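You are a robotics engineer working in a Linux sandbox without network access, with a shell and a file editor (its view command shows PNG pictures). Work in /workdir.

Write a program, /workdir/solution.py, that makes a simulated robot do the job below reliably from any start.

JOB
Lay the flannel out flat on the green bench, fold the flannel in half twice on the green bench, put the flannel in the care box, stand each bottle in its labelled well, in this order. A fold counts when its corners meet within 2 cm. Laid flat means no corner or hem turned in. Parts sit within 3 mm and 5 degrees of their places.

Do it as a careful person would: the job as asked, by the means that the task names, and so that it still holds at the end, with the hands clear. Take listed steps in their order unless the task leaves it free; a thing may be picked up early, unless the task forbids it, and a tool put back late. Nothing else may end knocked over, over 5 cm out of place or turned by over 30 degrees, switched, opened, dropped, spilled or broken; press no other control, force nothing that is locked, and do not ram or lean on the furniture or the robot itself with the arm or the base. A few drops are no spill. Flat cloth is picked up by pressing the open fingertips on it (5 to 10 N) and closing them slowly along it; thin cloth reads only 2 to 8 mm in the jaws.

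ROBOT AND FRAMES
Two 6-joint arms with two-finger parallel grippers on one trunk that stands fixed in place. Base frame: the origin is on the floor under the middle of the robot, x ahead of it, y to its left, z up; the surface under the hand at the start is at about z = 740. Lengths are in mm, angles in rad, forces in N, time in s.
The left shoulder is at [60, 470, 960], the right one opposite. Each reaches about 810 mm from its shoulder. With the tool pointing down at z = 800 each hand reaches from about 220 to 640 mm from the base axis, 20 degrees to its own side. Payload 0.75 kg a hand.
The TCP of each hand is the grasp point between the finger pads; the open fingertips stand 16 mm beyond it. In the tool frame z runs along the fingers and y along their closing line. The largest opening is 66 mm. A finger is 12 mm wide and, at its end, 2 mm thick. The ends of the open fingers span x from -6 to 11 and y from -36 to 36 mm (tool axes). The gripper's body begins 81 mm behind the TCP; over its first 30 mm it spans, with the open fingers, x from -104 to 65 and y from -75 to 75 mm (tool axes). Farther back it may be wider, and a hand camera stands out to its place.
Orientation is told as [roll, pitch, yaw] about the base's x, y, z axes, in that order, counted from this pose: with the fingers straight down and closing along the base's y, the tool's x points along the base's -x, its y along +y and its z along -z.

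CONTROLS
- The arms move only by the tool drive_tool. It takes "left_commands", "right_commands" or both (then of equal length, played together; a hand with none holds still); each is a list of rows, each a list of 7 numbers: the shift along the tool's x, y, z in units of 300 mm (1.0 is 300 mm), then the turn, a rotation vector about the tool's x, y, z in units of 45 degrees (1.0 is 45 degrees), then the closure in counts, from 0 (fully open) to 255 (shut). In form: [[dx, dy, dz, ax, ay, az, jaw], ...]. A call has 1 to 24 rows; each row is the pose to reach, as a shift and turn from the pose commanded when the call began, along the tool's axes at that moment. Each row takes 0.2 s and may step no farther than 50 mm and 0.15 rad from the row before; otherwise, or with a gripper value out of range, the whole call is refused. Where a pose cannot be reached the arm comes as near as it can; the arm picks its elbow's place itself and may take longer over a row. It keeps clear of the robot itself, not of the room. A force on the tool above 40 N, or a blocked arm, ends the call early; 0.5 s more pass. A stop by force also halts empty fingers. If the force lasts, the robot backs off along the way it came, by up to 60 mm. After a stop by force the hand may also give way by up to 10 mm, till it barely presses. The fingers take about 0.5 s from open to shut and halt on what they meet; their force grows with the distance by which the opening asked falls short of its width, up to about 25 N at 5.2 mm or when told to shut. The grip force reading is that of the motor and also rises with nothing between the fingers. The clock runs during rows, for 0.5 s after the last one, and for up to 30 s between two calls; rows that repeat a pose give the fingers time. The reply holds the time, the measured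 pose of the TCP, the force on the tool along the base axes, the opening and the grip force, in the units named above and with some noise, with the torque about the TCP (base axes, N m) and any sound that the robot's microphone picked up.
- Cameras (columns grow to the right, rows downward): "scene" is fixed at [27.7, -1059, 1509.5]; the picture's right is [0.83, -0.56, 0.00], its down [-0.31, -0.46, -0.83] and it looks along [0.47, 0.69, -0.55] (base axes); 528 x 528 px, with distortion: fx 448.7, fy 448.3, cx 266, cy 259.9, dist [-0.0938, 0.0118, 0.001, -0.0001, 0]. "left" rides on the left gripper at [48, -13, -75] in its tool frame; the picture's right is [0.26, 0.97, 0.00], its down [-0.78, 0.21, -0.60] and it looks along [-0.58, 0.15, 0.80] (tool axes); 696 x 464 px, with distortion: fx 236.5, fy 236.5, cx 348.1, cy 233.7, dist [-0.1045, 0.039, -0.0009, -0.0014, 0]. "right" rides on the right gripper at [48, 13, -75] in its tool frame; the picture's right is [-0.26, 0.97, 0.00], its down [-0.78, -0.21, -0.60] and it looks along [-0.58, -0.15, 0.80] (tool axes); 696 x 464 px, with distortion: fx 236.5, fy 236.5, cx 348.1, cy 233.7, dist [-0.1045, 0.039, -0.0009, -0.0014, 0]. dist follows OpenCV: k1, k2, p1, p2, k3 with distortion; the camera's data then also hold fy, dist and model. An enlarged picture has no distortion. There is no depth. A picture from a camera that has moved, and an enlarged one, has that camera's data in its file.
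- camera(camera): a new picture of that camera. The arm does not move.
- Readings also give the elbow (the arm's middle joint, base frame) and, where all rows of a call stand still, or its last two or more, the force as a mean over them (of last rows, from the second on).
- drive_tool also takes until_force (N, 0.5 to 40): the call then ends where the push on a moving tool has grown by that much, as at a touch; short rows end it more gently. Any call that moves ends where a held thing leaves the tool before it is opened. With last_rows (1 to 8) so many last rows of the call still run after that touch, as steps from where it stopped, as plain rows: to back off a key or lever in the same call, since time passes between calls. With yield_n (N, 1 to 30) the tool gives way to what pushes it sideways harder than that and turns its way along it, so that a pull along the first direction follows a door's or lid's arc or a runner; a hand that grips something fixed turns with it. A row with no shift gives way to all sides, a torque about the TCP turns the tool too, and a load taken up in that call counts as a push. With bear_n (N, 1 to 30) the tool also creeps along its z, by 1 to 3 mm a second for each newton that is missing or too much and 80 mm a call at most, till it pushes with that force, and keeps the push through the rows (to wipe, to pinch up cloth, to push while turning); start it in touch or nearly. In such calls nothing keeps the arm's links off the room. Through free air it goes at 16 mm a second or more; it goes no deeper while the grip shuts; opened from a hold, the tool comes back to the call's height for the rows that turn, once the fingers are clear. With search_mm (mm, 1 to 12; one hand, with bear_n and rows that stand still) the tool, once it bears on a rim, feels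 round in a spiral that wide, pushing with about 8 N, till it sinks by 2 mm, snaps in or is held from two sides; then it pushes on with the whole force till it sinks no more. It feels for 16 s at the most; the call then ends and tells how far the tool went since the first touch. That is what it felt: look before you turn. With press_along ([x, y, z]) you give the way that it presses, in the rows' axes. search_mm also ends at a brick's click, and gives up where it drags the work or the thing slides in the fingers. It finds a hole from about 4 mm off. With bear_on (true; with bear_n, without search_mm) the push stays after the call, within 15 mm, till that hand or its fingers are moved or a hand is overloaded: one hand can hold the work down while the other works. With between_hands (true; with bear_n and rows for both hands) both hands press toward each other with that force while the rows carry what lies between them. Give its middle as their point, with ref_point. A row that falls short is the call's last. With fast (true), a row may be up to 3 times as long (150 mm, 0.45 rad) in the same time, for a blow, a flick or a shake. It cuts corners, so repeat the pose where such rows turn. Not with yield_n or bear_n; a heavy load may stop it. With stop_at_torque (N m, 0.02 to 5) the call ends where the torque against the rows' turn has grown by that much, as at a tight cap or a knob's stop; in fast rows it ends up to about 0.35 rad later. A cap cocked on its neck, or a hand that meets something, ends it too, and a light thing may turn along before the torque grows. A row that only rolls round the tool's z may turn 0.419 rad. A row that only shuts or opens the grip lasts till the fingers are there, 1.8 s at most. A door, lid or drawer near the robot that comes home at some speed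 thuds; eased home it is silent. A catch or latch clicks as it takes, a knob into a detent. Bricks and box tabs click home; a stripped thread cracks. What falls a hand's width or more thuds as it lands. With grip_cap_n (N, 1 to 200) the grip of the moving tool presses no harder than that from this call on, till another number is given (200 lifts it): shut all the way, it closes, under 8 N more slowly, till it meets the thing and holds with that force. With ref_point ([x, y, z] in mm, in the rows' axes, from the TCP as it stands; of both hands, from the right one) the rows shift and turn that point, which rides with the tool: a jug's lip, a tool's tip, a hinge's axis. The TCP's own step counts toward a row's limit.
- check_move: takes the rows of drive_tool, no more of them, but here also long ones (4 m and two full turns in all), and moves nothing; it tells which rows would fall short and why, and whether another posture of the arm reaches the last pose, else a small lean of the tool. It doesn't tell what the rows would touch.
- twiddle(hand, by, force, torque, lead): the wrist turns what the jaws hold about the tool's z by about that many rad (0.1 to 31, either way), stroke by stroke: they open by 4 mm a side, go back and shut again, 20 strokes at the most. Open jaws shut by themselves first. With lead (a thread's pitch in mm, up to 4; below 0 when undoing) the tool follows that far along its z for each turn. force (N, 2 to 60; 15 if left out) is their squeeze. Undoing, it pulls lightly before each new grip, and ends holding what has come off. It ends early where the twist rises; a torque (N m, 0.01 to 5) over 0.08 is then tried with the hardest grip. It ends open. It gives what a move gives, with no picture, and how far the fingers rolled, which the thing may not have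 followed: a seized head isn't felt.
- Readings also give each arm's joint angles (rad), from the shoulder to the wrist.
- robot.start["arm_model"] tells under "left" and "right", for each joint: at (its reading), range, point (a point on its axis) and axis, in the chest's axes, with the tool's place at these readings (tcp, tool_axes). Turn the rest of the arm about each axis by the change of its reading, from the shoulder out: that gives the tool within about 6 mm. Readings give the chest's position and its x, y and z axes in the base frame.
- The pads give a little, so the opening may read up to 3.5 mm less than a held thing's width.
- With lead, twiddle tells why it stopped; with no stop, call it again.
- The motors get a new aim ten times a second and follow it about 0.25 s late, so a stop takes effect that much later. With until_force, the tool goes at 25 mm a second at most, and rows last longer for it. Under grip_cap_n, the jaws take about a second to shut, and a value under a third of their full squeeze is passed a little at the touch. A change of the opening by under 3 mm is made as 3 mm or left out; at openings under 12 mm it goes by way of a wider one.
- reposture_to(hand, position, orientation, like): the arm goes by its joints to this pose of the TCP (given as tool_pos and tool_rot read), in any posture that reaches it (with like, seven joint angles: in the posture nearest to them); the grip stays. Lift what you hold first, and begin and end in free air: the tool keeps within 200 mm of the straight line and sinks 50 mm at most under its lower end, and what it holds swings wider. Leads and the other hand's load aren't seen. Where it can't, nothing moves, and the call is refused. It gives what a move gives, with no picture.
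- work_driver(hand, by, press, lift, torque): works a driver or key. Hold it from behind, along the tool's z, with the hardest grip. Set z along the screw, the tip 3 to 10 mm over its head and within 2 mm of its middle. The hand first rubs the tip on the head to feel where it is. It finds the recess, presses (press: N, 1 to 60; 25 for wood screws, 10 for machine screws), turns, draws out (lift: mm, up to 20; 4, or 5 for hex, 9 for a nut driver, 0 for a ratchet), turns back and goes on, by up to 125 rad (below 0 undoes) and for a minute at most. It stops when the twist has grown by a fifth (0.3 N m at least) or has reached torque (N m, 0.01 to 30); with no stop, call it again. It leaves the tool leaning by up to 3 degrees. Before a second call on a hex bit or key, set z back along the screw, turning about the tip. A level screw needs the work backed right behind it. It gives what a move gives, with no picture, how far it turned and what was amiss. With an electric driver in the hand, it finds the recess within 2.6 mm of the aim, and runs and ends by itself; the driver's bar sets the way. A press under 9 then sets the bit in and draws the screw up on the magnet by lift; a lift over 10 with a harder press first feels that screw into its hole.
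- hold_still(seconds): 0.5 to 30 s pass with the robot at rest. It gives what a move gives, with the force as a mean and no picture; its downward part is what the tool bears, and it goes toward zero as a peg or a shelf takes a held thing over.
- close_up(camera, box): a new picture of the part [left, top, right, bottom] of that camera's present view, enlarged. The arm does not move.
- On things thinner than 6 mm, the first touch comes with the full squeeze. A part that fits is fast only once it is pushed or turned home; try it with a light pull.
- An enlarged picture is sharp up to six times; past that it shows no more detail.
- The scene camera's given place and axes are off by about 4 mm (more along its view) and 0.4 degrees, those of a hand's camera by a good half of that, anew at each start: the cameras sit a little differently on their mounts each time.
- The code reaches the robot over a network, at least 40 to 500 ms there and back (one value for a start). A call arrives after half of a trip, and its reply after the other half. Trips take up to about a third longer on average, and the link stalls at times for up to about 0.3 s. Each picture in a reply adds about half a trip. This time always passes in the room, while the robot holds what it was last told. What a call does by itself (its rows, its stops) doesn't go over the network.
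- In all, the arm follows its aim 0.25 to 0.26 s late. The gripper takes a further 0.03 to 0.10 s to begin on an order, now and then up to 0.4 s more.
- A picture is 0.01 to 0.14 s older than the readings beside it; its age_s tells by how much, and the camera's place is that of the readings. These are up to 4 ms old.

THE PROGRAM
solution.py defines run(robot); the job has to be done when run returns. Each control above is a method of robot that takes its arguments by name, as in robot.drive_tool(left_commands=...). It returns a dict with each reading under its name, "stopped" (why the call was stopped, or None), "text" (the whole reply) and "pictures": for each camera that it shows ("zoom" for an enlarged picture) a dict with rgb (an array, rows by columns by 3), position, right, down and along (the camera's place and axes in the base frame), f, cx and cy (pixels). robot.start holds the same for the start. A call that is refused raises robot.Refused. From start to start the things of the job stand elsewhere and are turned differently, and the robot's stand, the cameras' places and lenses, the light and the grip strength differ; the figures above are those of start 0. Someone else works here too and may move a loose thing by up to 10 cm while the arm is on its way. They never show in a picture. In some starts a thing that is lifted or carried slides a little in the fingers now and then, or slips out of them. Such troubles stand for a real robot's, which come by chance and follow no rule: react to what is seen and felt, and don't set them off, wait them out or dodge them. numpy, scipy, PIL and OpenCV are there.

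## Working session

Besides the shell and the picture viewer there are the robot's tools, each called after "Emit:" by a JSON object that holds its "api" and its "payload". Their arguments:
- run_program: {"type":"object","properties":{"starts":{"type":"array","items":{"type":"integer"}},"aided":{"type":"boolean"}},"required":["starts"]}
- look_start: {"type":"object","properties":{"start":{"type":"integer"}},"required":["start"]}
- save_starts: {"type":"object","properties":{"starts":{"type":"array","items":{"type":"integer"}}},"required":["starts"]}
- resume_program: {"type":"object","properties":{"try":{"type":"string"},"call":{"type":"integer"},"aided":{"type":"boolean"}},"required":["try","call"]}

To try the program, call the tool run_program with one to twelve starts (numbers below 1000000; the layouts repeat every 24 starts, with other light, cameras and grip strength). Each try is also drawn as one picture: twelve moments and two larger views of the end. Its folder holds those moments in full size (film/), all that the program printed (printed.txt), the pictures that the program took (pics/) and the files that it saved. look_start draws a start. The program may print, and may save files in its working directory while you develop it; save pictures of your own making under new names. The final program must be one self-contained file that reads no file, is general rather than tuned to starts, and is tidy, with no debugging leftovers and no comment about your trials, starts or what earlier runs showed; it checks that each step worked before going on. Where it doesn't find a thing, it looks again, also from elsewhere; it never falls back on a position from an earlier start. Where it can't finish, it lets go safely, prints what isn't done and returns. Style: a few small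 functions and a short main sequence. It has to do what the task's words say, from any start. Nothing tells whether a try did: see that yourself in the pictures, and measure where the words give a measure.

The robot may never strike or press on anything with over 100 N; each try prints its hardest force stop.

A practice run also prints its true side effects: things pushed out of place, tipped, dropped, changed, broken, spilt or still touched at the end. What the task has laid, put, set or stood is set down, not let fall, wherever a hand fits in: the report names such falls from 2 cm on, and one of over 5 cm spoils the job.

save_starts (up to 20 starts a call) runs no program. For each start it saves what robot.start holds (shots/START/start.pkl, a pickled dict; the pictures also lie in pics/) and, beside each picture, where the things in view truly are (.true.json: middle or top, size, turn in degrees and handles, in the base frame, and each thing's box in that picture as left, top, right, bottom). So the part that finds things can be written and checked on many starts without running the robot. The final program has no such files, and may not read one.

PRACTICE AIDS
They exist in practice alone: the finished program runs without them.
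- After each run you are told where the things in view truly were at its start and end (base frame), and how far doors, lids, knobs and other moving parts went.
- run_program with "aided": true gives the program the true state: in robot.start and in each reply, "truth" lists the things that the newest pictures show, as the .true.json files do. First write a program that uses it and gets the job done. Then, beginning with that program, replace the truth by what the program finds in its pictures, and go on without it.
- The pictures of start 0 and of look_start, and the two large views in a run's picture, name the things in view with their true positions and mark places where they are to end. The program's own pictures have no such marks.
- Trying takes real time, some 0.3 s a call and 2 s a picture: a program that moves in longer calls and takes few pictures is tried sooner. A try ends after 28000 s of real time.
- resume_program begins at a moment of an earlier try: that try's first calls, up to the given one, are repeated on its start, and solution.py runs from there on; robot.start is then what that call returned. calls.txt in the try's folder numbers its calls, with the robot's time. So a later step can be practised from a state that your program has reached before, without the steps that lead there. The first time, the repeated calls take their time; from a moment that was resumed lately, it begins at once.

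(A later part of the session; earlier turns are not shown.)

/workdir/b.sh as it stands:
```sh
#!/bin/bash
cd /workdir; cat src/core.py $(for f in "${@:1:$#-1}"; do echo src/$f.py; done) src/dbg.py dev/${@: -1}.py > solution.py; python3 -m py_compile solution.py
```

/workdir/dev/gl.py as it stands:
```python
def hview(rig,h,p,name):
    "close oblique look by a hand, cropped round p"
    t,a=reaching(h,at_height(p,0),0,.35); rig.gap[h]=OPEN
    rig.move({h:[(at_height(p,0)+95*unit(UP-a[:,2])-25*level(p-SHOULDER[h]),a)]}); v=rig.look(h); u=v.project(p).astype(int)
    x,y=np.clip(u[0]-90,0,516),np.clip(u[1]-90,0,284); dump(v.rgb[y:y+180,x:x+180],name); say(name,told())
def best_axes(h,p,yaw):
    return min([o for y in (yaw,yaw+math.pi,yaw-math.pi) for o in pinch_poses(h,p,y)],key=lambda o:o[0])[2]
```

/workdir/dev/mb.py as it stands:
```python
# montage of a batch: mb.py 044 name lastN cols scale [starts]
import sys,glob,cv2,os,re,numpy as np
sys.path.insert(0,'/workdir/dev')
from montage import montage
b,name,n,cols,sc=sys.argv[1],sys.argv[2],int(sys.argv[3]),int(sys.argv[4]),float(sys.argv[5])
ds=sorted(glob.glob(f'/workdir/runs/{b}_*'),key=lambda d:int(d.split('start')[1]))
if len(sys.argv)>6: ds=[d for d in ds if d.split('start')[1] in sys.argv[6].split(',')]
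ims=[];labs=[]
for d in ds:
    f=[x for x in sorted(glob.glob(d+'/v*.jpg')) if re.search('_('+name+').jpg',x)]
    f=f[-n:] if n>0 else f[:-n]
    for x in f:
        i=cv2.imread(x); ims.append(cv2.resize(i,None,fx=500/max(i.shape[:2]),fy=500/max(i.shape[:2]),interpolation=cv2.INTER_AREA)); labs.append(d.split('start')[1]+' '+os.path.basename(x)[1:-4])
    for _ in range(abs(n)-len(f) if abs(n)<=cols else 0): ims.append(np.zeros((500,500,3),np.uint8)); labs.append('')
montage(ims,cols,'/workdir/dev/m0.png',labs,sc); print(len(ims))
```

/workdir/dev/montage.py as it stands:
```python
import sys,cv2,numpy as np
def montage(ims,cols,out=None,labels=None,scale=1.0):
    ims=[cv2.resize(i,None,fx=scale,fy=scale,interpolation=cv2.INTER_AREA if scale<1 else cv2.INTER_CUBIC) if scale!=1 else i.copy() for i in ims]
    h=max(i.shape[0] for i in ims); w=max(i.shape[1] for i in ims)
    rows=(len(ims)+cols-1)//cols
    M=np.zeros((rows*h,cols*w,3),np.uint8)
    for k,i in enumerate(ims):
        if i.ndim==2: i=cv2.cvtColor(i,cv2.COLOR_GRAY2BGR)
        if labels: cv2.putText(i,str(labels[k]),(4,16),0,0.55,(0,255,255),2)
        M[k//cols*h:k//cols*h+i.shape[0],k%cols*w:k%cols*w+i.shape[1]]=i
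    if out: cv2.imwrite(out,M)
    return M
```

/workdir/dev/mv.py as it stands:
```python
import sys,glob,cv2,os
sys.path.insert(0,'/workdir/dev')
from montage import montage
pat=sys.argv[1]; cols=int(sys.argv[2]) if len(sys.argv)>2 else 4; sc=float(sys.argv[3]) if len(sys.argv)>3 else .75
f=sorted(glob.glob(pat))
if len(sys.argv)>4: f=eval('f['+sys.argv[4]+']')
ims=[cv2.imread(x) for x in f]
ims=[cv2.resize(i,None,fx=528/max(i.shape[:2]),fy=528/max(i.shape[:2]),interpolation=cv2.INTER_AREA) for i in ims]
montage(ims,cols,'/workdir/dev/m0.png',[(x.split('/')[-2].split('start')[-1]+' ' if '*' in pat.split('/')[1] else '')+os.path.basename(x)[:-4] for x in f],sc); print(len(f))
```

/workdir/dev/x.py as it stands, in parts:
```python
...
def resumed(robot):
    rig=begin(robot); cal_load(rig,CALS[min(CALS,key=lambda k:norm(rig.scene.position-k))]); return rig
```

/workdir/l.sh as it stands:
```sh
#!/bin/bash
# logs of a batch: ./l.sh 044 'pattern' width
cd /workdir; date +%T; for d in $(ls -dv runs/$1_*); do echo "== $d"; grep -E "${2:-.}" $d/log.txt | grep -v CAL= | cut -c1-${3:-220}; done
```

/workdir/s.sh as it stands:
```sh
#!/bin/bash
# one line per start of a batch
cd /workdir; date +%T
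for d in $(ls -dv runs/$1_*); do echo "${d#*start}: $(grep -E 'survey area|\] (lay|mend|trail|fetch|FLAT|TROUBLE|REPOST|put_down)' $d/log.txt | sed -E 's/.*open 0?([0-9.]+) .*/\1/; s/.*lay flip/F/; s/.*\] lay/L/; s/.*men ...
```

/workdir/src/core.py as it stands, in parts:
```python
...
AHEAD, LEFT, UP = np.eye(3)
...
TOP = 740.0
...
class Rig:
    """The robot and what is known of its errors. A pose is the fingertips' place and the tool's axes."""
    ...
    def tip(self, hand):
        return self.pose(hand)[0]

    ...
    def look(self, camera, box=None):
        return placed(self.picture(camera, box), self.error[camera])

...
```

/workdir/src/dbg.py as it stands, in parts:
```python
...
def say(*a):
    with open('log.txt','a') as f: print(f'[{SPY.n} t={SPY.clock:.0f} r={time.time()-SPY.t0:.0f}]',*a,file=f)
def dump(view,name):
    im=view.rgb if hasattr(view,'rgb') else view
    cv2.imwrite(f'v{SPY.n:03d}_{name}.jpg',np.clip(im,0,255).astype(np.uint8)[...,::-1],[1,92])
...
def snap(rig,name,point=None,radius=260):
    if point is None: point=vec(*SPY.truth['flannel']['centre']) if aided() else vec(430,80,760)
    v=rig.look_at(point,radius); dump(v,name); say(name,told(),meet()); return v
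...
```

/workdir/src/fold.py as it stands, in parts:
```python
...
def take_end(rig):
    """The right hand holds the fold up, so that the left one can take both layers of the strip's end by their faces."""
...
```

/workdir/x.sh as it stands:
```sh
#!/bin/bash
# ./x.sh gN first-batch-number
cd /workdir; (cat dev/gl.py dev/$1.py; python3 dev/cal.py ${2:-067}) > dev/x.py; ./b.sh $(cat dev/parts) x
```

```bash
cd /workdir; ./s.sh 082; ./l.sh 082 'neat|TROUBLE|\] (FLAT|fold2|end) |BOTTLES|lowered' 150 | sed -E 's/\[\[.*\]\]//'
```

```text
21:35:45
28: .24 f .26 L .44 L .46 L .5 L .94 L .9 F .68 .68 L .88 L .94 L .93 L .93 L .94 L .93 F .86 L ! 
29: .28 f .39 L .44 L .97 L .99 .99 .26 .27 
30: .23 f .32 L .58 L .96 L .98 .98 .32 .33 ! p 
31: .26 f .28 L .43 L .96 m .96 .96 ! p t 
33: .25 f .3 L .46 f .45 L .51 L .97 L .95 L .97 .97 .31 .31 ! p 
34: .24 f .28 L .39 L .97 L .96 L .99 .99 .26 .27 
35: .22 f .24 L .7 L .8 L .71 L .69 L .52 L .97 .97 ! p t 
36: .24 f .28 L .49 L .95 m m .95 L .97 m .97 F .84 m .84 L .97 .97 ! p t 
37: .23 f .27 L .56 L .9 L .96 m .97 .97 ! p t 
40: .23 f .25 L .74 L .97 .97 ! p t 
41: .22 f .25 L .52 L .98 .98 .25 .26 
42: .25 f .56 L .48 L .99 .99 ! p t 
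21:35:45
== runs/082_start28
[86 t=120 r=98] lowered to -0.1 off [ 5.1 -0.8] [-4.3, -0.2, 5.3]
[458 t=973 r=1612] TROUBLE the flannel does not come to lie flat
[460 t=976 r=1614] end  open 0.98 top 755.0 [284, 290, 300, 312, 408, 431]
== runs/082_start29
[85 t=96 r=85] lowered to -0.6 off [4.6 0.3] [-13.0, -1.1, 1.8]
[196 t=296 r=461] FLAT  open 0.99 top 749.0 [290, 295, 309, 310, 423, 429]
[246 t=395 r=660] fold2  open 0.26 top 769.0 [4, 4, 6, 17, 18, 19]
[251 t=398 r=664] neat 0 [ 4.5 -1.3  6.4  2.8] [6.2 7.4 3.1 2.8]
[332 t=507 r=815] lowered to 0.2 off [ 1.1 -0.5] [-8.1, -0.7, 18.3]
[368 t=540 r=856] lowered to -0.0 off [0.4 1. ] [-10.7, -0.8, 4.5]
[418 t=586 r=902] lowered to 0.2 off [0.3 0.8] [-5.7, -1.7, 8.9]
[424 t=591 r=907] BOTTLES
[426 t=596 r=910] end  open 0.28 top 771.0 [14, 14, 28, 41, 42, 56]
== runs/082_start30
[170 t=257 r=465] FLAT  open 0.98 top 750.0 [286, 292, 309, 310, 423, 424]
[216 t=352 r=662] fold2  open 0.32 top 775.0 [7, 30, 31, 204, 217, 220]
[221 t=355 r=666] neat 1967 [ 0.3 74.9 23.1 -2.5] [4.6 2.4 6.8 2.4]
[248 t=405 r=732] TROUBLE the fingers have missed a layer of the flannel
[254 t=418 r=764] end  open 0.33 top 767.0 [4, 29, 30, 196, 206, 207]
== runs/082_start31
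[80 t=104 r=87] lowered to -0.1 off [-1.4 -0.6] [-7.6, 0.3, 2.3]
[179 t=285 r=438] FLAT  open 0.96 top 752.0 [283, 291, 301, 303, 412, 421]
[211 t=354 r=571] TROUBLE the fingers have missed a layer of the flannel
[222 t=382 r=627] end  open 0.24 top 794.0 [14, 38, 126, 131, 146, 147]
== runs/082_start33
[81 t=123 r=97] lowered to -0.1 off [-0.3 -0.4] [-6.5, 2.4, 5.4]
[274 t=532 r=819] FLAT  open 0.97 top 756.0 [280, 281, 311, 313, 417, 421]
[322 t=644 r=1030] fold2  open 0.31 top 785.0 [7, 34, 35, 198, 220, 224]
[327 t=649 r=1036] neat 2393 [  5.9  23.6  26.4 112.7] [  5.5   1.8   1.3 100.5]
[354 t=711 r=1117] TROUBLE the fingers have missed a layer of the flannel
[360 t=723 r=1139] end  open 0.3 top 769.0 [10, 29, 33, 191, 207, 211]
== runs/082_start34
[86 t=101 r=85] lowered to -0.4 off [ 3.3 -2.1] [-14.8, 0.2, 1.8]
[228 t=359 r=572] FLAT  open 0.99 top 750.0 [286, 288, 312, 315, 419, 431]
[273 t=448 r=741] fold2  open 0.26 top 760.0 [7, 8, 12, 15, 16, 16]
[278 t=452 r=746] neat 0 [ 2.8 -0.1  3.9  2.9] [2.5 5.5 3.2 4. ]
[361 t=568 r=931] lowered to -0.6 off [-1.1 -0.4] [-1.4, -0.5, 4.6]
[367 t=574 r=936] BOTTLES
[369 t=579 r=939] end  open 0.26 top 770.0 [4, 11, 11, 13, 14, 15]
== runs/082_start35
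[252 t=464 r=799] FLAT  open 0.97 top 753.0 [286, 293, 299, 312, 416, 426]
[281 t=530 r=929] TROUBLE the fingers have missed a layer of the flannel
[292 t=559 r=977] end  open 0.22 top 808.0 [8, 14, 114, 122, 128, 135]
== runs/082_start36
[86 t=129 r=101] lowered to -0.1 off [ 1.3 -0.3] [-8.8, -0.4, 2.7]
[115 t=172 r=133] lowered to 0.0 off [ 1.2 -0.8] [-7.2, 2.4, 7.2]
[312 t=603 r=835] FLAT  open 0.97 top 752.0 [292, 294, 302, 308, 417, 429]
[345 t=680 r=970] TROUBLE the fingers have missed a layer of the flannel
[356 t=710 r=1018] end  open 0.22 top 799.0 [38, 47, 95, 124, 125, 145]
== runs/082_start37
[82 t=104 r=87] lowered to 0.2 off [ 2.3 -0. ] [-10.3, 0.7, 3.1]
[204 t=330 r=493] FLAT  open 0.97 top 752.0 [279, 290, 306, 308, 412, 425]
[231 t=394 r=636] TROUBLE the fingers have missed a layer of the flannel
[242 t=422 r=688] end  open 0.21 top 789.0 [15, 43, 117, 117, 126, 131]
== runs/082_start40
[86 t=113 r=92] lowered to -0.0 off [3.7 0.2] [-10.1, 0.3, 3.7]
[176 t=279 r=410] FLAT  open 0.97 top 754.0 [278, 289, 312, 313, 422, 422]
[213 t=351 r=560] TROUBLE the fingers have missed a layer of the flannel
[224 t=380 r=617] end  open 0.23 top 781.0 [11, 39, 125, 126, 133, 136]
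== runs/082_start41
[81 t=103 r=86] lowered to -0.8 off [-0.8  1.2] [-2.1, -0.6, 4.0]
[175 t=269 r=423] FLAT  open 0.98 top 752.0 [291, 294, 308, 309, 419, 432]
[224 t=370 r=645] fold2  open 0.25 top 772.0 [1, 17, 18, 83, 84, 95]
[229 t=374 r=649] neat 863 [ 0.8  6.4  4.5 -7.8] [1.5 9.3 5.  3.3]
[311 t=496 r=854] lowered to -0.1 off [-0.1 -0.9] [-5.5, -1.1, 15.8]
[352 t=539 r=898] lowered to 18.3 off [-0.6 -0.4] [-2.2, -0.2, 16.6]
[377 t=563 r=933] lowered to -0.4 off [-0.6 -0.8] [-0.2, 0.1, 10.5]
[383 t=568 r=939] BOTTLES
[385 t=574 r=943] end  open 0.25 top 783.0 [5, 6, 7, 8, 10, 14]
== runs/082_start42
[82 t=99 r=86] lowered to -0.2 off [ 1.4 -1.2] [1.3, 0.5, 2.9]
[117 t=136 r=116] lowered to -0.1 off [3.2 0.3] [-9.0, -1.4, 4.9]
[204 t=290 r=404] FLAT  open 0.99 top 750.0 [290, 296, 307, 314, 425, 429]
[237 t=353 r=544] TROUBLE the fingers have missed a layer of the flannel
[248 t=381 r=604] end  open 0.28 top 785.0 [21, 42, 152, 163, 191, 203]
```

```bash
cd /workdir; for s in 31 35 36 37 40 42 30 33 41 29 34; do echo == $s; sed -n '/FLAT/,/fold2\|put_down/p' runs/082_start$s/log.txt | grep -vE 'FLAT|survey|gaps' | cut -c1-170 | sed 's/^\[\([0-9]*\)[^]]*\]/\1/'; done; python3 dev/mb.py 082 'fold1|end_taken|fold2|trouble' -3 9 0.4 31,35,36,37,40,42,30,33,41
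```

```text
== 31
190 pinch True 44 [('l', [433.0, 199.0], 2.6, 'd', 122), ('r', [455.0, -61.0], 2.2, 'd', 135)]
196 fold1 [[470, 194, 745], [461, -94, 743], [464, -100, 741], [460, 196, 745]] open 0.47 top 780.0 [7, 10, 288, 290, 294, 296]
203 clamp right 2.2
211 TROUBLE the fingers have missed a layer of the flannel
212 trouble [[421, 214, 741], [447, -63, 743], [449, -70, 741], [411, 206, 741]] open 0.34 top 872.0 [8, 13, 271, 278, 279, 285]
212 put_down [0.0, 1.9]
== 35
261 pinch True 44 [('l', [441.0, 140.0], 2.6, 'd', 134), ('r', [433.0, -122.0], 2.7, 'd', 137)]
267 fold1 [[465, 177, 745], [467, -112, 742], [463, -116, 741], [462, 180, 741]] open 0.48 top 775.0 [6, 6, 289, 292, 293, 296]
273 clamp right 2.3
281 TROUBLE the fingers have missed a layer of the flannel
282 trouble [[426, 189, 742], [454, -92, 742], [450, -95, 741], [419, 186, 741]] open 0.36 top 870.0 [5, 8, 280, 282, 283, 285]
282 put_down [0.0, 2.3]
== 36
323 STOP stopped in row 20 (right hand): the held thing left the tool; the commanded pose is now the measured one
324 pinch True 44 [('l', [447.0, 127.0], 2.3, 'd', 138), ('r', [434.0, -138.0], 2.0, 'd', 134)]
330 fold1 [[460, 177, 741], [457, -116, 741], [463, -122, 746], [462, 173, 744]] open 0.48 top 781.0 [5, 10, 289, 293, 295, 299]
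337 clamp right 2.3
345 TROUBLE the fingers have missed a layer of the flannel
346 trouble [[413, 191, 741], [439, -91, 741], [445, -96, 746], [421, 185, 741]] open 0.35 top 874.0 [9, 10, 277, 282, 283, 289]
346 put_down [0.0, 2.3]
== 37
212 pinch True 44 [('l', [470.0, 131.0], 2.5, 'd', 125), ('r', [477.0, -132.0], 2.3, 'd', 121)]
218 fold1 [[474, 175, 742], [473, -115, 746], [465, -119, 742], [468, 175, 741]] open 0.48 top 780.0 [6, 10, 290, 290, 294, 294]
224 clamp right 1.9
231 TROUBLE the fingers have missed a layer of the flannel
232 trouble [[453, 189, 741], [462, -96, 746], [454, -99, 742], [443, 187, 741]] open 0.36 top 863.0 [9, 10, 284, 285, 286, 288]
232 put_down [0.0, 2.1]
== 40
187 pinch True 44 [('l', [466.0, 222.0], 2.1, 'd', 124), ('r', [473.0, -64.0], 2.1, 'd', 119)]
196 fold1 [[461, -103, 743], [450, -108, 742], [454, 209, 741], [454, 208, 745]] open 0.48 top 777.0 [4, 12, 311, 312, 316, 317]
202 clamp right 2.1
213 TROUBLE the fingers have missed a layer of the flannel
214 trouble [[443, -73, 743], [432, -78, 742], [394, 213, 741], [395, 213, 743]] open 0.34 top 873.0 [2, 12, 290, 290, 293, 293]
214 put_down [0.0, 2.1]
== 42
215 pinch True 44 [('l', [488.0, 182.0], 2.3, 'd', 137), ('r', [463.0, -79.0], 2.6, 'd', 138)]
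224 fold1 [[477, 197, 741], [471, -96, 745], [469, -99, 741], [471, 199, 741]] open 0.48 top 777.0 [5, 6, 293, 295, 296, 298]
230 clamp right 2.1
237 TROUBLE the fingers have missed a layer of the flannel
238 trouble [[428, 212, 741], [460, -71, 745], [458, -73, 741], [420, 207, 741]] open 0.34 top 872.0 [5, 9, 281, 283, 285, 287]
238 put_down [0.0, 2.1]
== 30
178 pinch True 44 [('l', [436.0, 139.0], 2.7, 'd', 123), ('r', [436.0, -149.0], 2.4, 'd', 126)]
187 fold1 [[447, -130, 741], [442, -131, 741], [447, 180, 745], [446, 181, 746]] open 0.47 top 782.0 [2, 5, 310, 311, 311, 312]
193 clamp right 1.9
200 clamp left 1.6
201 WRIST left [0.454, 0.578, 0.0, 2.337, 2.456, 0.819, -1.665] [399.1, 201.6, 779.2]
204 end_taken [[434, -97, 742], [428, -98, 741], [413, 212, 745], [412, 199, 749]] open 0.46 top 782.0 [6, 14, 297, 298, 310, 310]
216 fold2 [[463, 30, 742], [457, 27, 741], [466, 247, 748], [451, 44, 766]] open 0.32 top 775.0 [7, 30, 31, 204, 217, 220]
== 33
285 pinch True 44 [('l', [460.0, 197.0], 2.0, 'd', 128), ('r', [477.0, -86.0], 2.0, 'd', 115)]
292 fold1 [[447, -119, 746], [452, -112, 744], [458, 201, 741], [465, 194, 752]] open 0.44 top 777.0 [9, 15, 306, 313, 314, 320]
299 clamp right 2.0
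306 clamp left 2.0
307 WRIST left [0.368, 0.586, 0.0, 2.335, 2.403, 0.86, -1.663] [414.0, 224.1, 781.7]
310 end_taken [[430, -80, 747], [435, -74, 745], [393, 221, 741], [421, 207, 748]] open 0.44 top 785.0 [8, 32, 281, 287, 298, 303]
322 fold2 [[456, 40, 753], [460, 45, 750], [395, 255, 746], [447, 66, 774]] open 0.31 top 785.0 [7, 34, 35, 198, 220, 224]
== 41
186 pinch True 44 [('l', [445.0, 139.0], 2.5, 'd', 136), ('r', [433.0, -125.0], 2.0, 'd', 136)]
195 fold1 [[463, 171, 743], [461, -123, 742], [460, -121, 741], [463, 177, 741]] open 0.49 top 775.0 [2, 6, 292, 294, 298, 300]
202 clamp right 2.0
209 clamp left 2.2
210 WRIST left [0.517, 0.581, 0.0, 2.32, 2.532, 0.824, -1.679] [396.5, 182.1, 783.4]
213 end_taken [[430, 192, 763], [449, -95, 742], [449, -95, 741], [418, 190, 741]] open 0.46 top 792.0 [1, 25, 287, 287, 288, 288]
224 fold2 [[456, 63, 747], [464, 77, 742], [464, 78, 741], [444, 157, 756]] open 0.25 top 772.0 [1, 17, 18, 83, 84, 95]
== 29
205 pinch True 44 [('l', [451.0, 134.0], 2.3, 'd', 139), ('r', [442.0, -131.0], 2.3, 'd', 137)]
214 fold1 [[461, 179, 741], [460, -117, 742], [454, -113, 742], [456, 179, 741]] open 0.48 top 780.0 [5, 7, 292, 292, 296, 296]
221 clamp right 2.3
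228 clamp left 2.3
229 WRIST left [0.511, 0.583, 0.0, 2.311, 2.433, 0.785, -1.599] [387.8, 181.2, 776.1]
232 end_taken [[443, 199, 770], [444, -91, 743], [438, -89, 742], [441, 198, 759]] open 0.47 top 778.0 [6, 11, 288, 289, 289, 291]
246 fold2 [[454, 66, 744], [458, 66, 742], [452, 66, 741], [462, 82, 744]] open 0.26 top 769.0 [4, 4, 6, 17, 18, 19]
== 34
239 pinch True 44 [('l', [493.0, 142.0], 2.1, 'd', 135), ('r', [486.0, -123.0], 2.1, 'd', 137)]
245 fold1 [[475, 165, 744], [473, -125, 747], [468, -129, 742], [473, 169, 741]] open 0.47 top 778.0 [5, 8, 290, 294, 294, 298]
251 clamp right 2.1
258 clamp left 2.9
259 WRIST left [0.546, 0.62, 0.0, 2.241, 2.368, 0.768, -1.682] [387.2, 158.0, 771.5]
262 end_taken [[458, 190, 765], [454, -99, 747], [450, -104, 743], [451, 189, 766]] open 0.47 top 782.0 [7, 8, 289, 290, 294, 295]
273 fold2 [[464, 58, 743], [477, 67, 747], [475, 63, 741], [461, 65, 746]] open 0.26 top 760.0 [7, 8, 12, 15, 16, 16]
27
```

View /workdir/dev/m0.png

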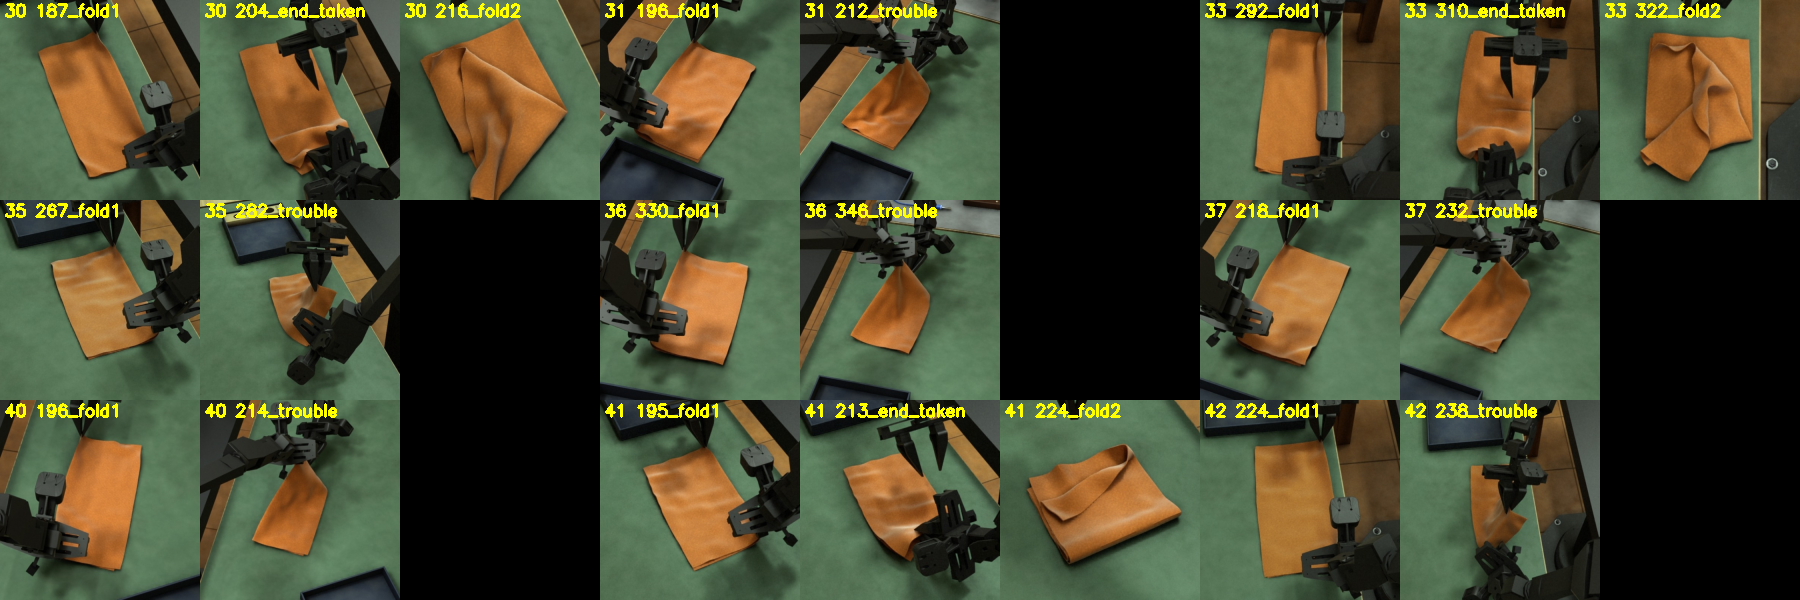

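```bash
cd /workdir; cat dev/g36.py; cat dev/cal.py; cat > dev/g40.py <<'E'
_clamp=clamp
def clamp(rig,h,*a):
    if h=='left': dump(rig.look('left'),'in'); snap(rig,'in_scene',rig.tip('left'),110); say('tips',rig.tip('left'),rig.tip('right'))
    try: _clamp(rig,h,*a)
    finally:
        if h=='left': dump(rig.look('left'),'shut')
_settle=Rig.settle
def _st(s,goals,*a):
    _settle(s,goals,*a)
    if len(goals)==2 and s.tip('right')[2]>TOP+90: dump(s.look('left'),'before'); snap(s,'before_scene',s.tip('right')-50*UP,110); say('tips',s.tip('left'),s.tip('right'))
Rig.settle=_st
def run(robot):
    rig=resumed(robot); say('end',rig.tip('left'))
    try: take_end(rig)
    except Trouble: pass
E
./x.sh g40 082; sed -n '194,198p' runs/082_start31/calls.txt
```

```text
wrap('clamp',lambda r,rig,h,*a: h=='left' and (snap(rig,'clamped',rig.tip(h),130),state(rig,h,'cl')),lambda rig,h,*a: h=='left' and dump(rig.look('left'),'lcam'))
def run(robot):
    rig=resumed(robot)
    try:
        c=own(); w=np.sort(norm(c[:,None]-c)[np.triu_indices(4,1)])[2:].mean(); w=293 if w<304 else 312
        take_end(rig); state(rig,'left','taken'); second_fold(rig,w); survey(rig, rig.tip("left") + 60 * LEFT)
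    except Trouble:
        snap(rig,'trouble',rig.tip('left'),120)
import sys,glob,json,os
out={}
for d in sorted(glob.glob('/workdir/runs/*')):
    try:
        l=[x for x in open(d+'/log.txt') if 'CAL=' in x][0]
        f=sorted(glob.glob(d+'/pics/*scene.json'))[0]
    except Exception: continue
    if int(os.path.basename(d)[:3])<int(sys.argv[1][-3:]) : continue
    out[tuple(round(x) for x in json.load(open(f))['position'])]=eval(l.split('CAL=')[1])
print('CALS=',repr(out))
print("""def resumed(robot):
    rig=begin(robot); cal_load(rig,CALS[min(CALS,key=lambda k:norm(rig.scene.position-k))]); return rig""")
194 317.6 s drive_tool
195 320.0 s drive_tool
196 320.3 s close_up
197 322.7 s drive_tool
198 323.8 s drive_tool
```

Emit:
{"api": "resume_program", "payload": {"try": "082_start31", "call": 196, "aided": true}}

```text
start 31: the program ran to its end; ended at 367 s after 25 calls; force stops 0; side effects: ck flannel is still touched; picture: runs/083_start31/film.png
truly, at the start (base frame, mm): flannel middle [424.0, 238.0, 760.0], its own corners [[485.0, 242.0, 741.0], [520.0, 173.0, 759.0], [385.0, 178.0, 748.0], [404.0, 365.0, 741.0]], 26% lying open; green bench top [548.0, 20.0, 740.0], turned -90.0 degrees; care box top [418.0, -244.0, 744.0], turned -90.0 degrees; polish bottle middle [605.0, -277.0, 791.0], turned -21.0 degrees; oil bottle middle [603.0, -184.0, 785.0], turned -55.0 degrees; saddle middle [458.0, -780.0, 747.0], turned -95.0 degrees; height wheel middle [413.0, -845.0, 744.0], turned -90.0 degrees; saddle middle [508.0, -780.0, 747.0], turned -91.0 degrees; tailpiece middle [523.0, -835.0, 747.0], turned -92.0 degrees; saddle middle [558.0, -780.0, 747.0], turned -87.0 degrees; bridge bar middle [523.0, -895.0, 745.0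], turned -88.0 degrees; saddle middle [608.0, -780.0, 747.0], turned -83.0 degrees
truly, at the end (base frame, mm): flannel middle [381.0, 76.0, 747.0], its own corners [[447.0, 212.0, 755.0], [446.0, -64.0, 743.0], [449.0, -70.0, 741.0], [401.0, 197.0, 743.0]], 45% lying open; green bench top [548.0, 20.0, 740.0], turned -90.0 degrees; care box top [418.0, -244.0, 744.0], turned -90.0 degrees; polish bottle middle [605.0, -277.0, 791.0], turned -21.0 degrees; oil bottle middle [592.0, -456.0, 785.0], turned -79.0 degrees; care box middle [418.0, -270.0, 756.0], turned -90.0 degrees
```

Emit:
{"api": "resume_program", "payload": {"try": "082_start41", "call": 195, "aided": true}}

```text
start 41: the program ran to its end; ended at 350 s after 24 calls; force stops 0; side effects: ck flannel is still touched; picture: runs/084_start41/film.png
truly, at the start (base frame, mm): flannel middle [385.0, 196.0, 764.0], its own corners [[425.0, 187.0, 741.0], [365.0, 105.0, 741.0], [322.0, 176.0, 741.0], [371.0, 345.0, 755.0]], 22% lying open; green bench top [498.0, -80.0, 740.0], turned -90.0 degrees; care box top [368.0, -344.0, 744.0], turned -90.0 degrees; polish bottle middle [663.0, -259.0, 791.0], turned -25.0 degrees; oil bottle middle [545.0, -346.0, 785.0], turned -8.0 degrees; saddle middle [408.0, -880.0, 747.0], turned -95.0 degrees; height wheel middle [363.0, -945.0, 744.0], turned -90.0 degrees; saddle middle [458.0, -880.0, 747.0], turned -91.0 degrees; saddle middle [508.0, -880.0, 747.0], turned -87.0 degrees; tailpiece middle [473.0, -935.0, 747.0], turned -92.0 degrees; saddle middle [558.0, -880.0, 747.0], turned -83.0 degrees; bridge bar middle [473.0, -995.0, 745.0], turned -88.0 degrees
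truly, at the end (base frame, mm): flannel middle [378.0, 51.0, 749.0], its own corners [[432.0, 195.0, 771.0], [449.0, -91.0, 742.0], [449.0, -91.0, 741.0], [419.0, 190.0, 742.0]], 44% lying open; green bench top [498.0, -80.0, 740.0], turned -90.0 degrees; care box top [368.0, -344.0, 744.0], turned -90.0 degrees; polish bottle middle [543.0, -449.0, 791.0], turned -41.0 degrees; oil bottle middle [545.0, -346.0, 785.0], turned -8.0 degrees; blue plug middle [416.0, 590.0, 747.0], turned -90.0 degrees
```

```bash
cd /workdir; for d in $(ls -d runs/* | tail -2); do echo $d; cut -c1-200 $d/log.txt; done; python3 dev/mv.py "runs/08[34]*/v*.jpg" 5 0.6
```

```text
runs/083_start31
[1 t=320 r=2] end [325.  187.3 766. ]
[8 t=339 r=61] clamp right 2.2
[16 t=351 r=92] before_scene [[443, 215, 741], [449, -73, 743], [451, -79, 741], [432, 209, 741]] open 0.36 top 864.0 [7, 13, 283, 288, 289, 294]
[16 t=351 r=92] tips [394.3 247.5 779.8] [377.  141.  846.8]
[19 t=354 r=99] in_scene [[441, 215, 741], [448, -72, 743], [450, -78, 741], [431, 209, 741]] open 0.36 top 866.0 [7, 12, 282, 287, 288, 293]
[19 t=354 r=99] tips [392.3 188.4 776.1] [377.2 141.5 848.6]
[20 t=359 r=108] clamp left 1.9
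[22 t=362 r=118] WRIST left [0.435, 0.576, 0.0, 2.325, 2.398, 0.806, -1.682] [400.6, 204.2, 778.8]
[25 t=367 r=128] end_taken [[447, 212, 755], [446, -64, 743], [449, -70, 741], [401, 197, 743]] open 0.45 top 779.0 [7, 50, 265, 271, 276, 282]
[25 t=367 r=128] gaps [1.9, 35.5]
runs/084_start41
[1 t=305 r=1] end [328.1 160.1 764.5]
[8 t=324 r=38] clamp right 2.0
[15 t=335 r=63] before_scene [[432, 189, 741], [448, -99, 742], [447, -98, 741], [420, 186, 741]] open 0.35 top 869.0 [2, 12, 285, 286, 287, 288]
[15 t=335 r=63] tips [395.9 219.4 780.8] [379.6 116.2 851.1]
[18 t=338 r=69] in_scene [[432, 189, 741], [448, -99, 742], [447, -98, 741], [419, 186, 741]] open 0.35 top 870.0 [2, 13, 285, 286, 287, 288]
[18 t=338 r=69] tips [397.9 160.2 777. ] [380.  116.2 852.2]
[19 t=344 r=78] clamp left 2.5
[21 t=347 r=87] WRIST left [0.511, 0.585, 0.0, 2.318, 2.525, 0.827, -1.679] [398.0, 182.8, 783.4]
[24 t=350 r=95] end_taken [[432, 195, 771], [449, -91, 742], [449, -91, 741], [419, 190, 742]] open 0.44 top 791.0 [1, 32, 283, 283, 288, 288]
[24 t=350 r=95] gaps [2.5, 36.0]
12
```

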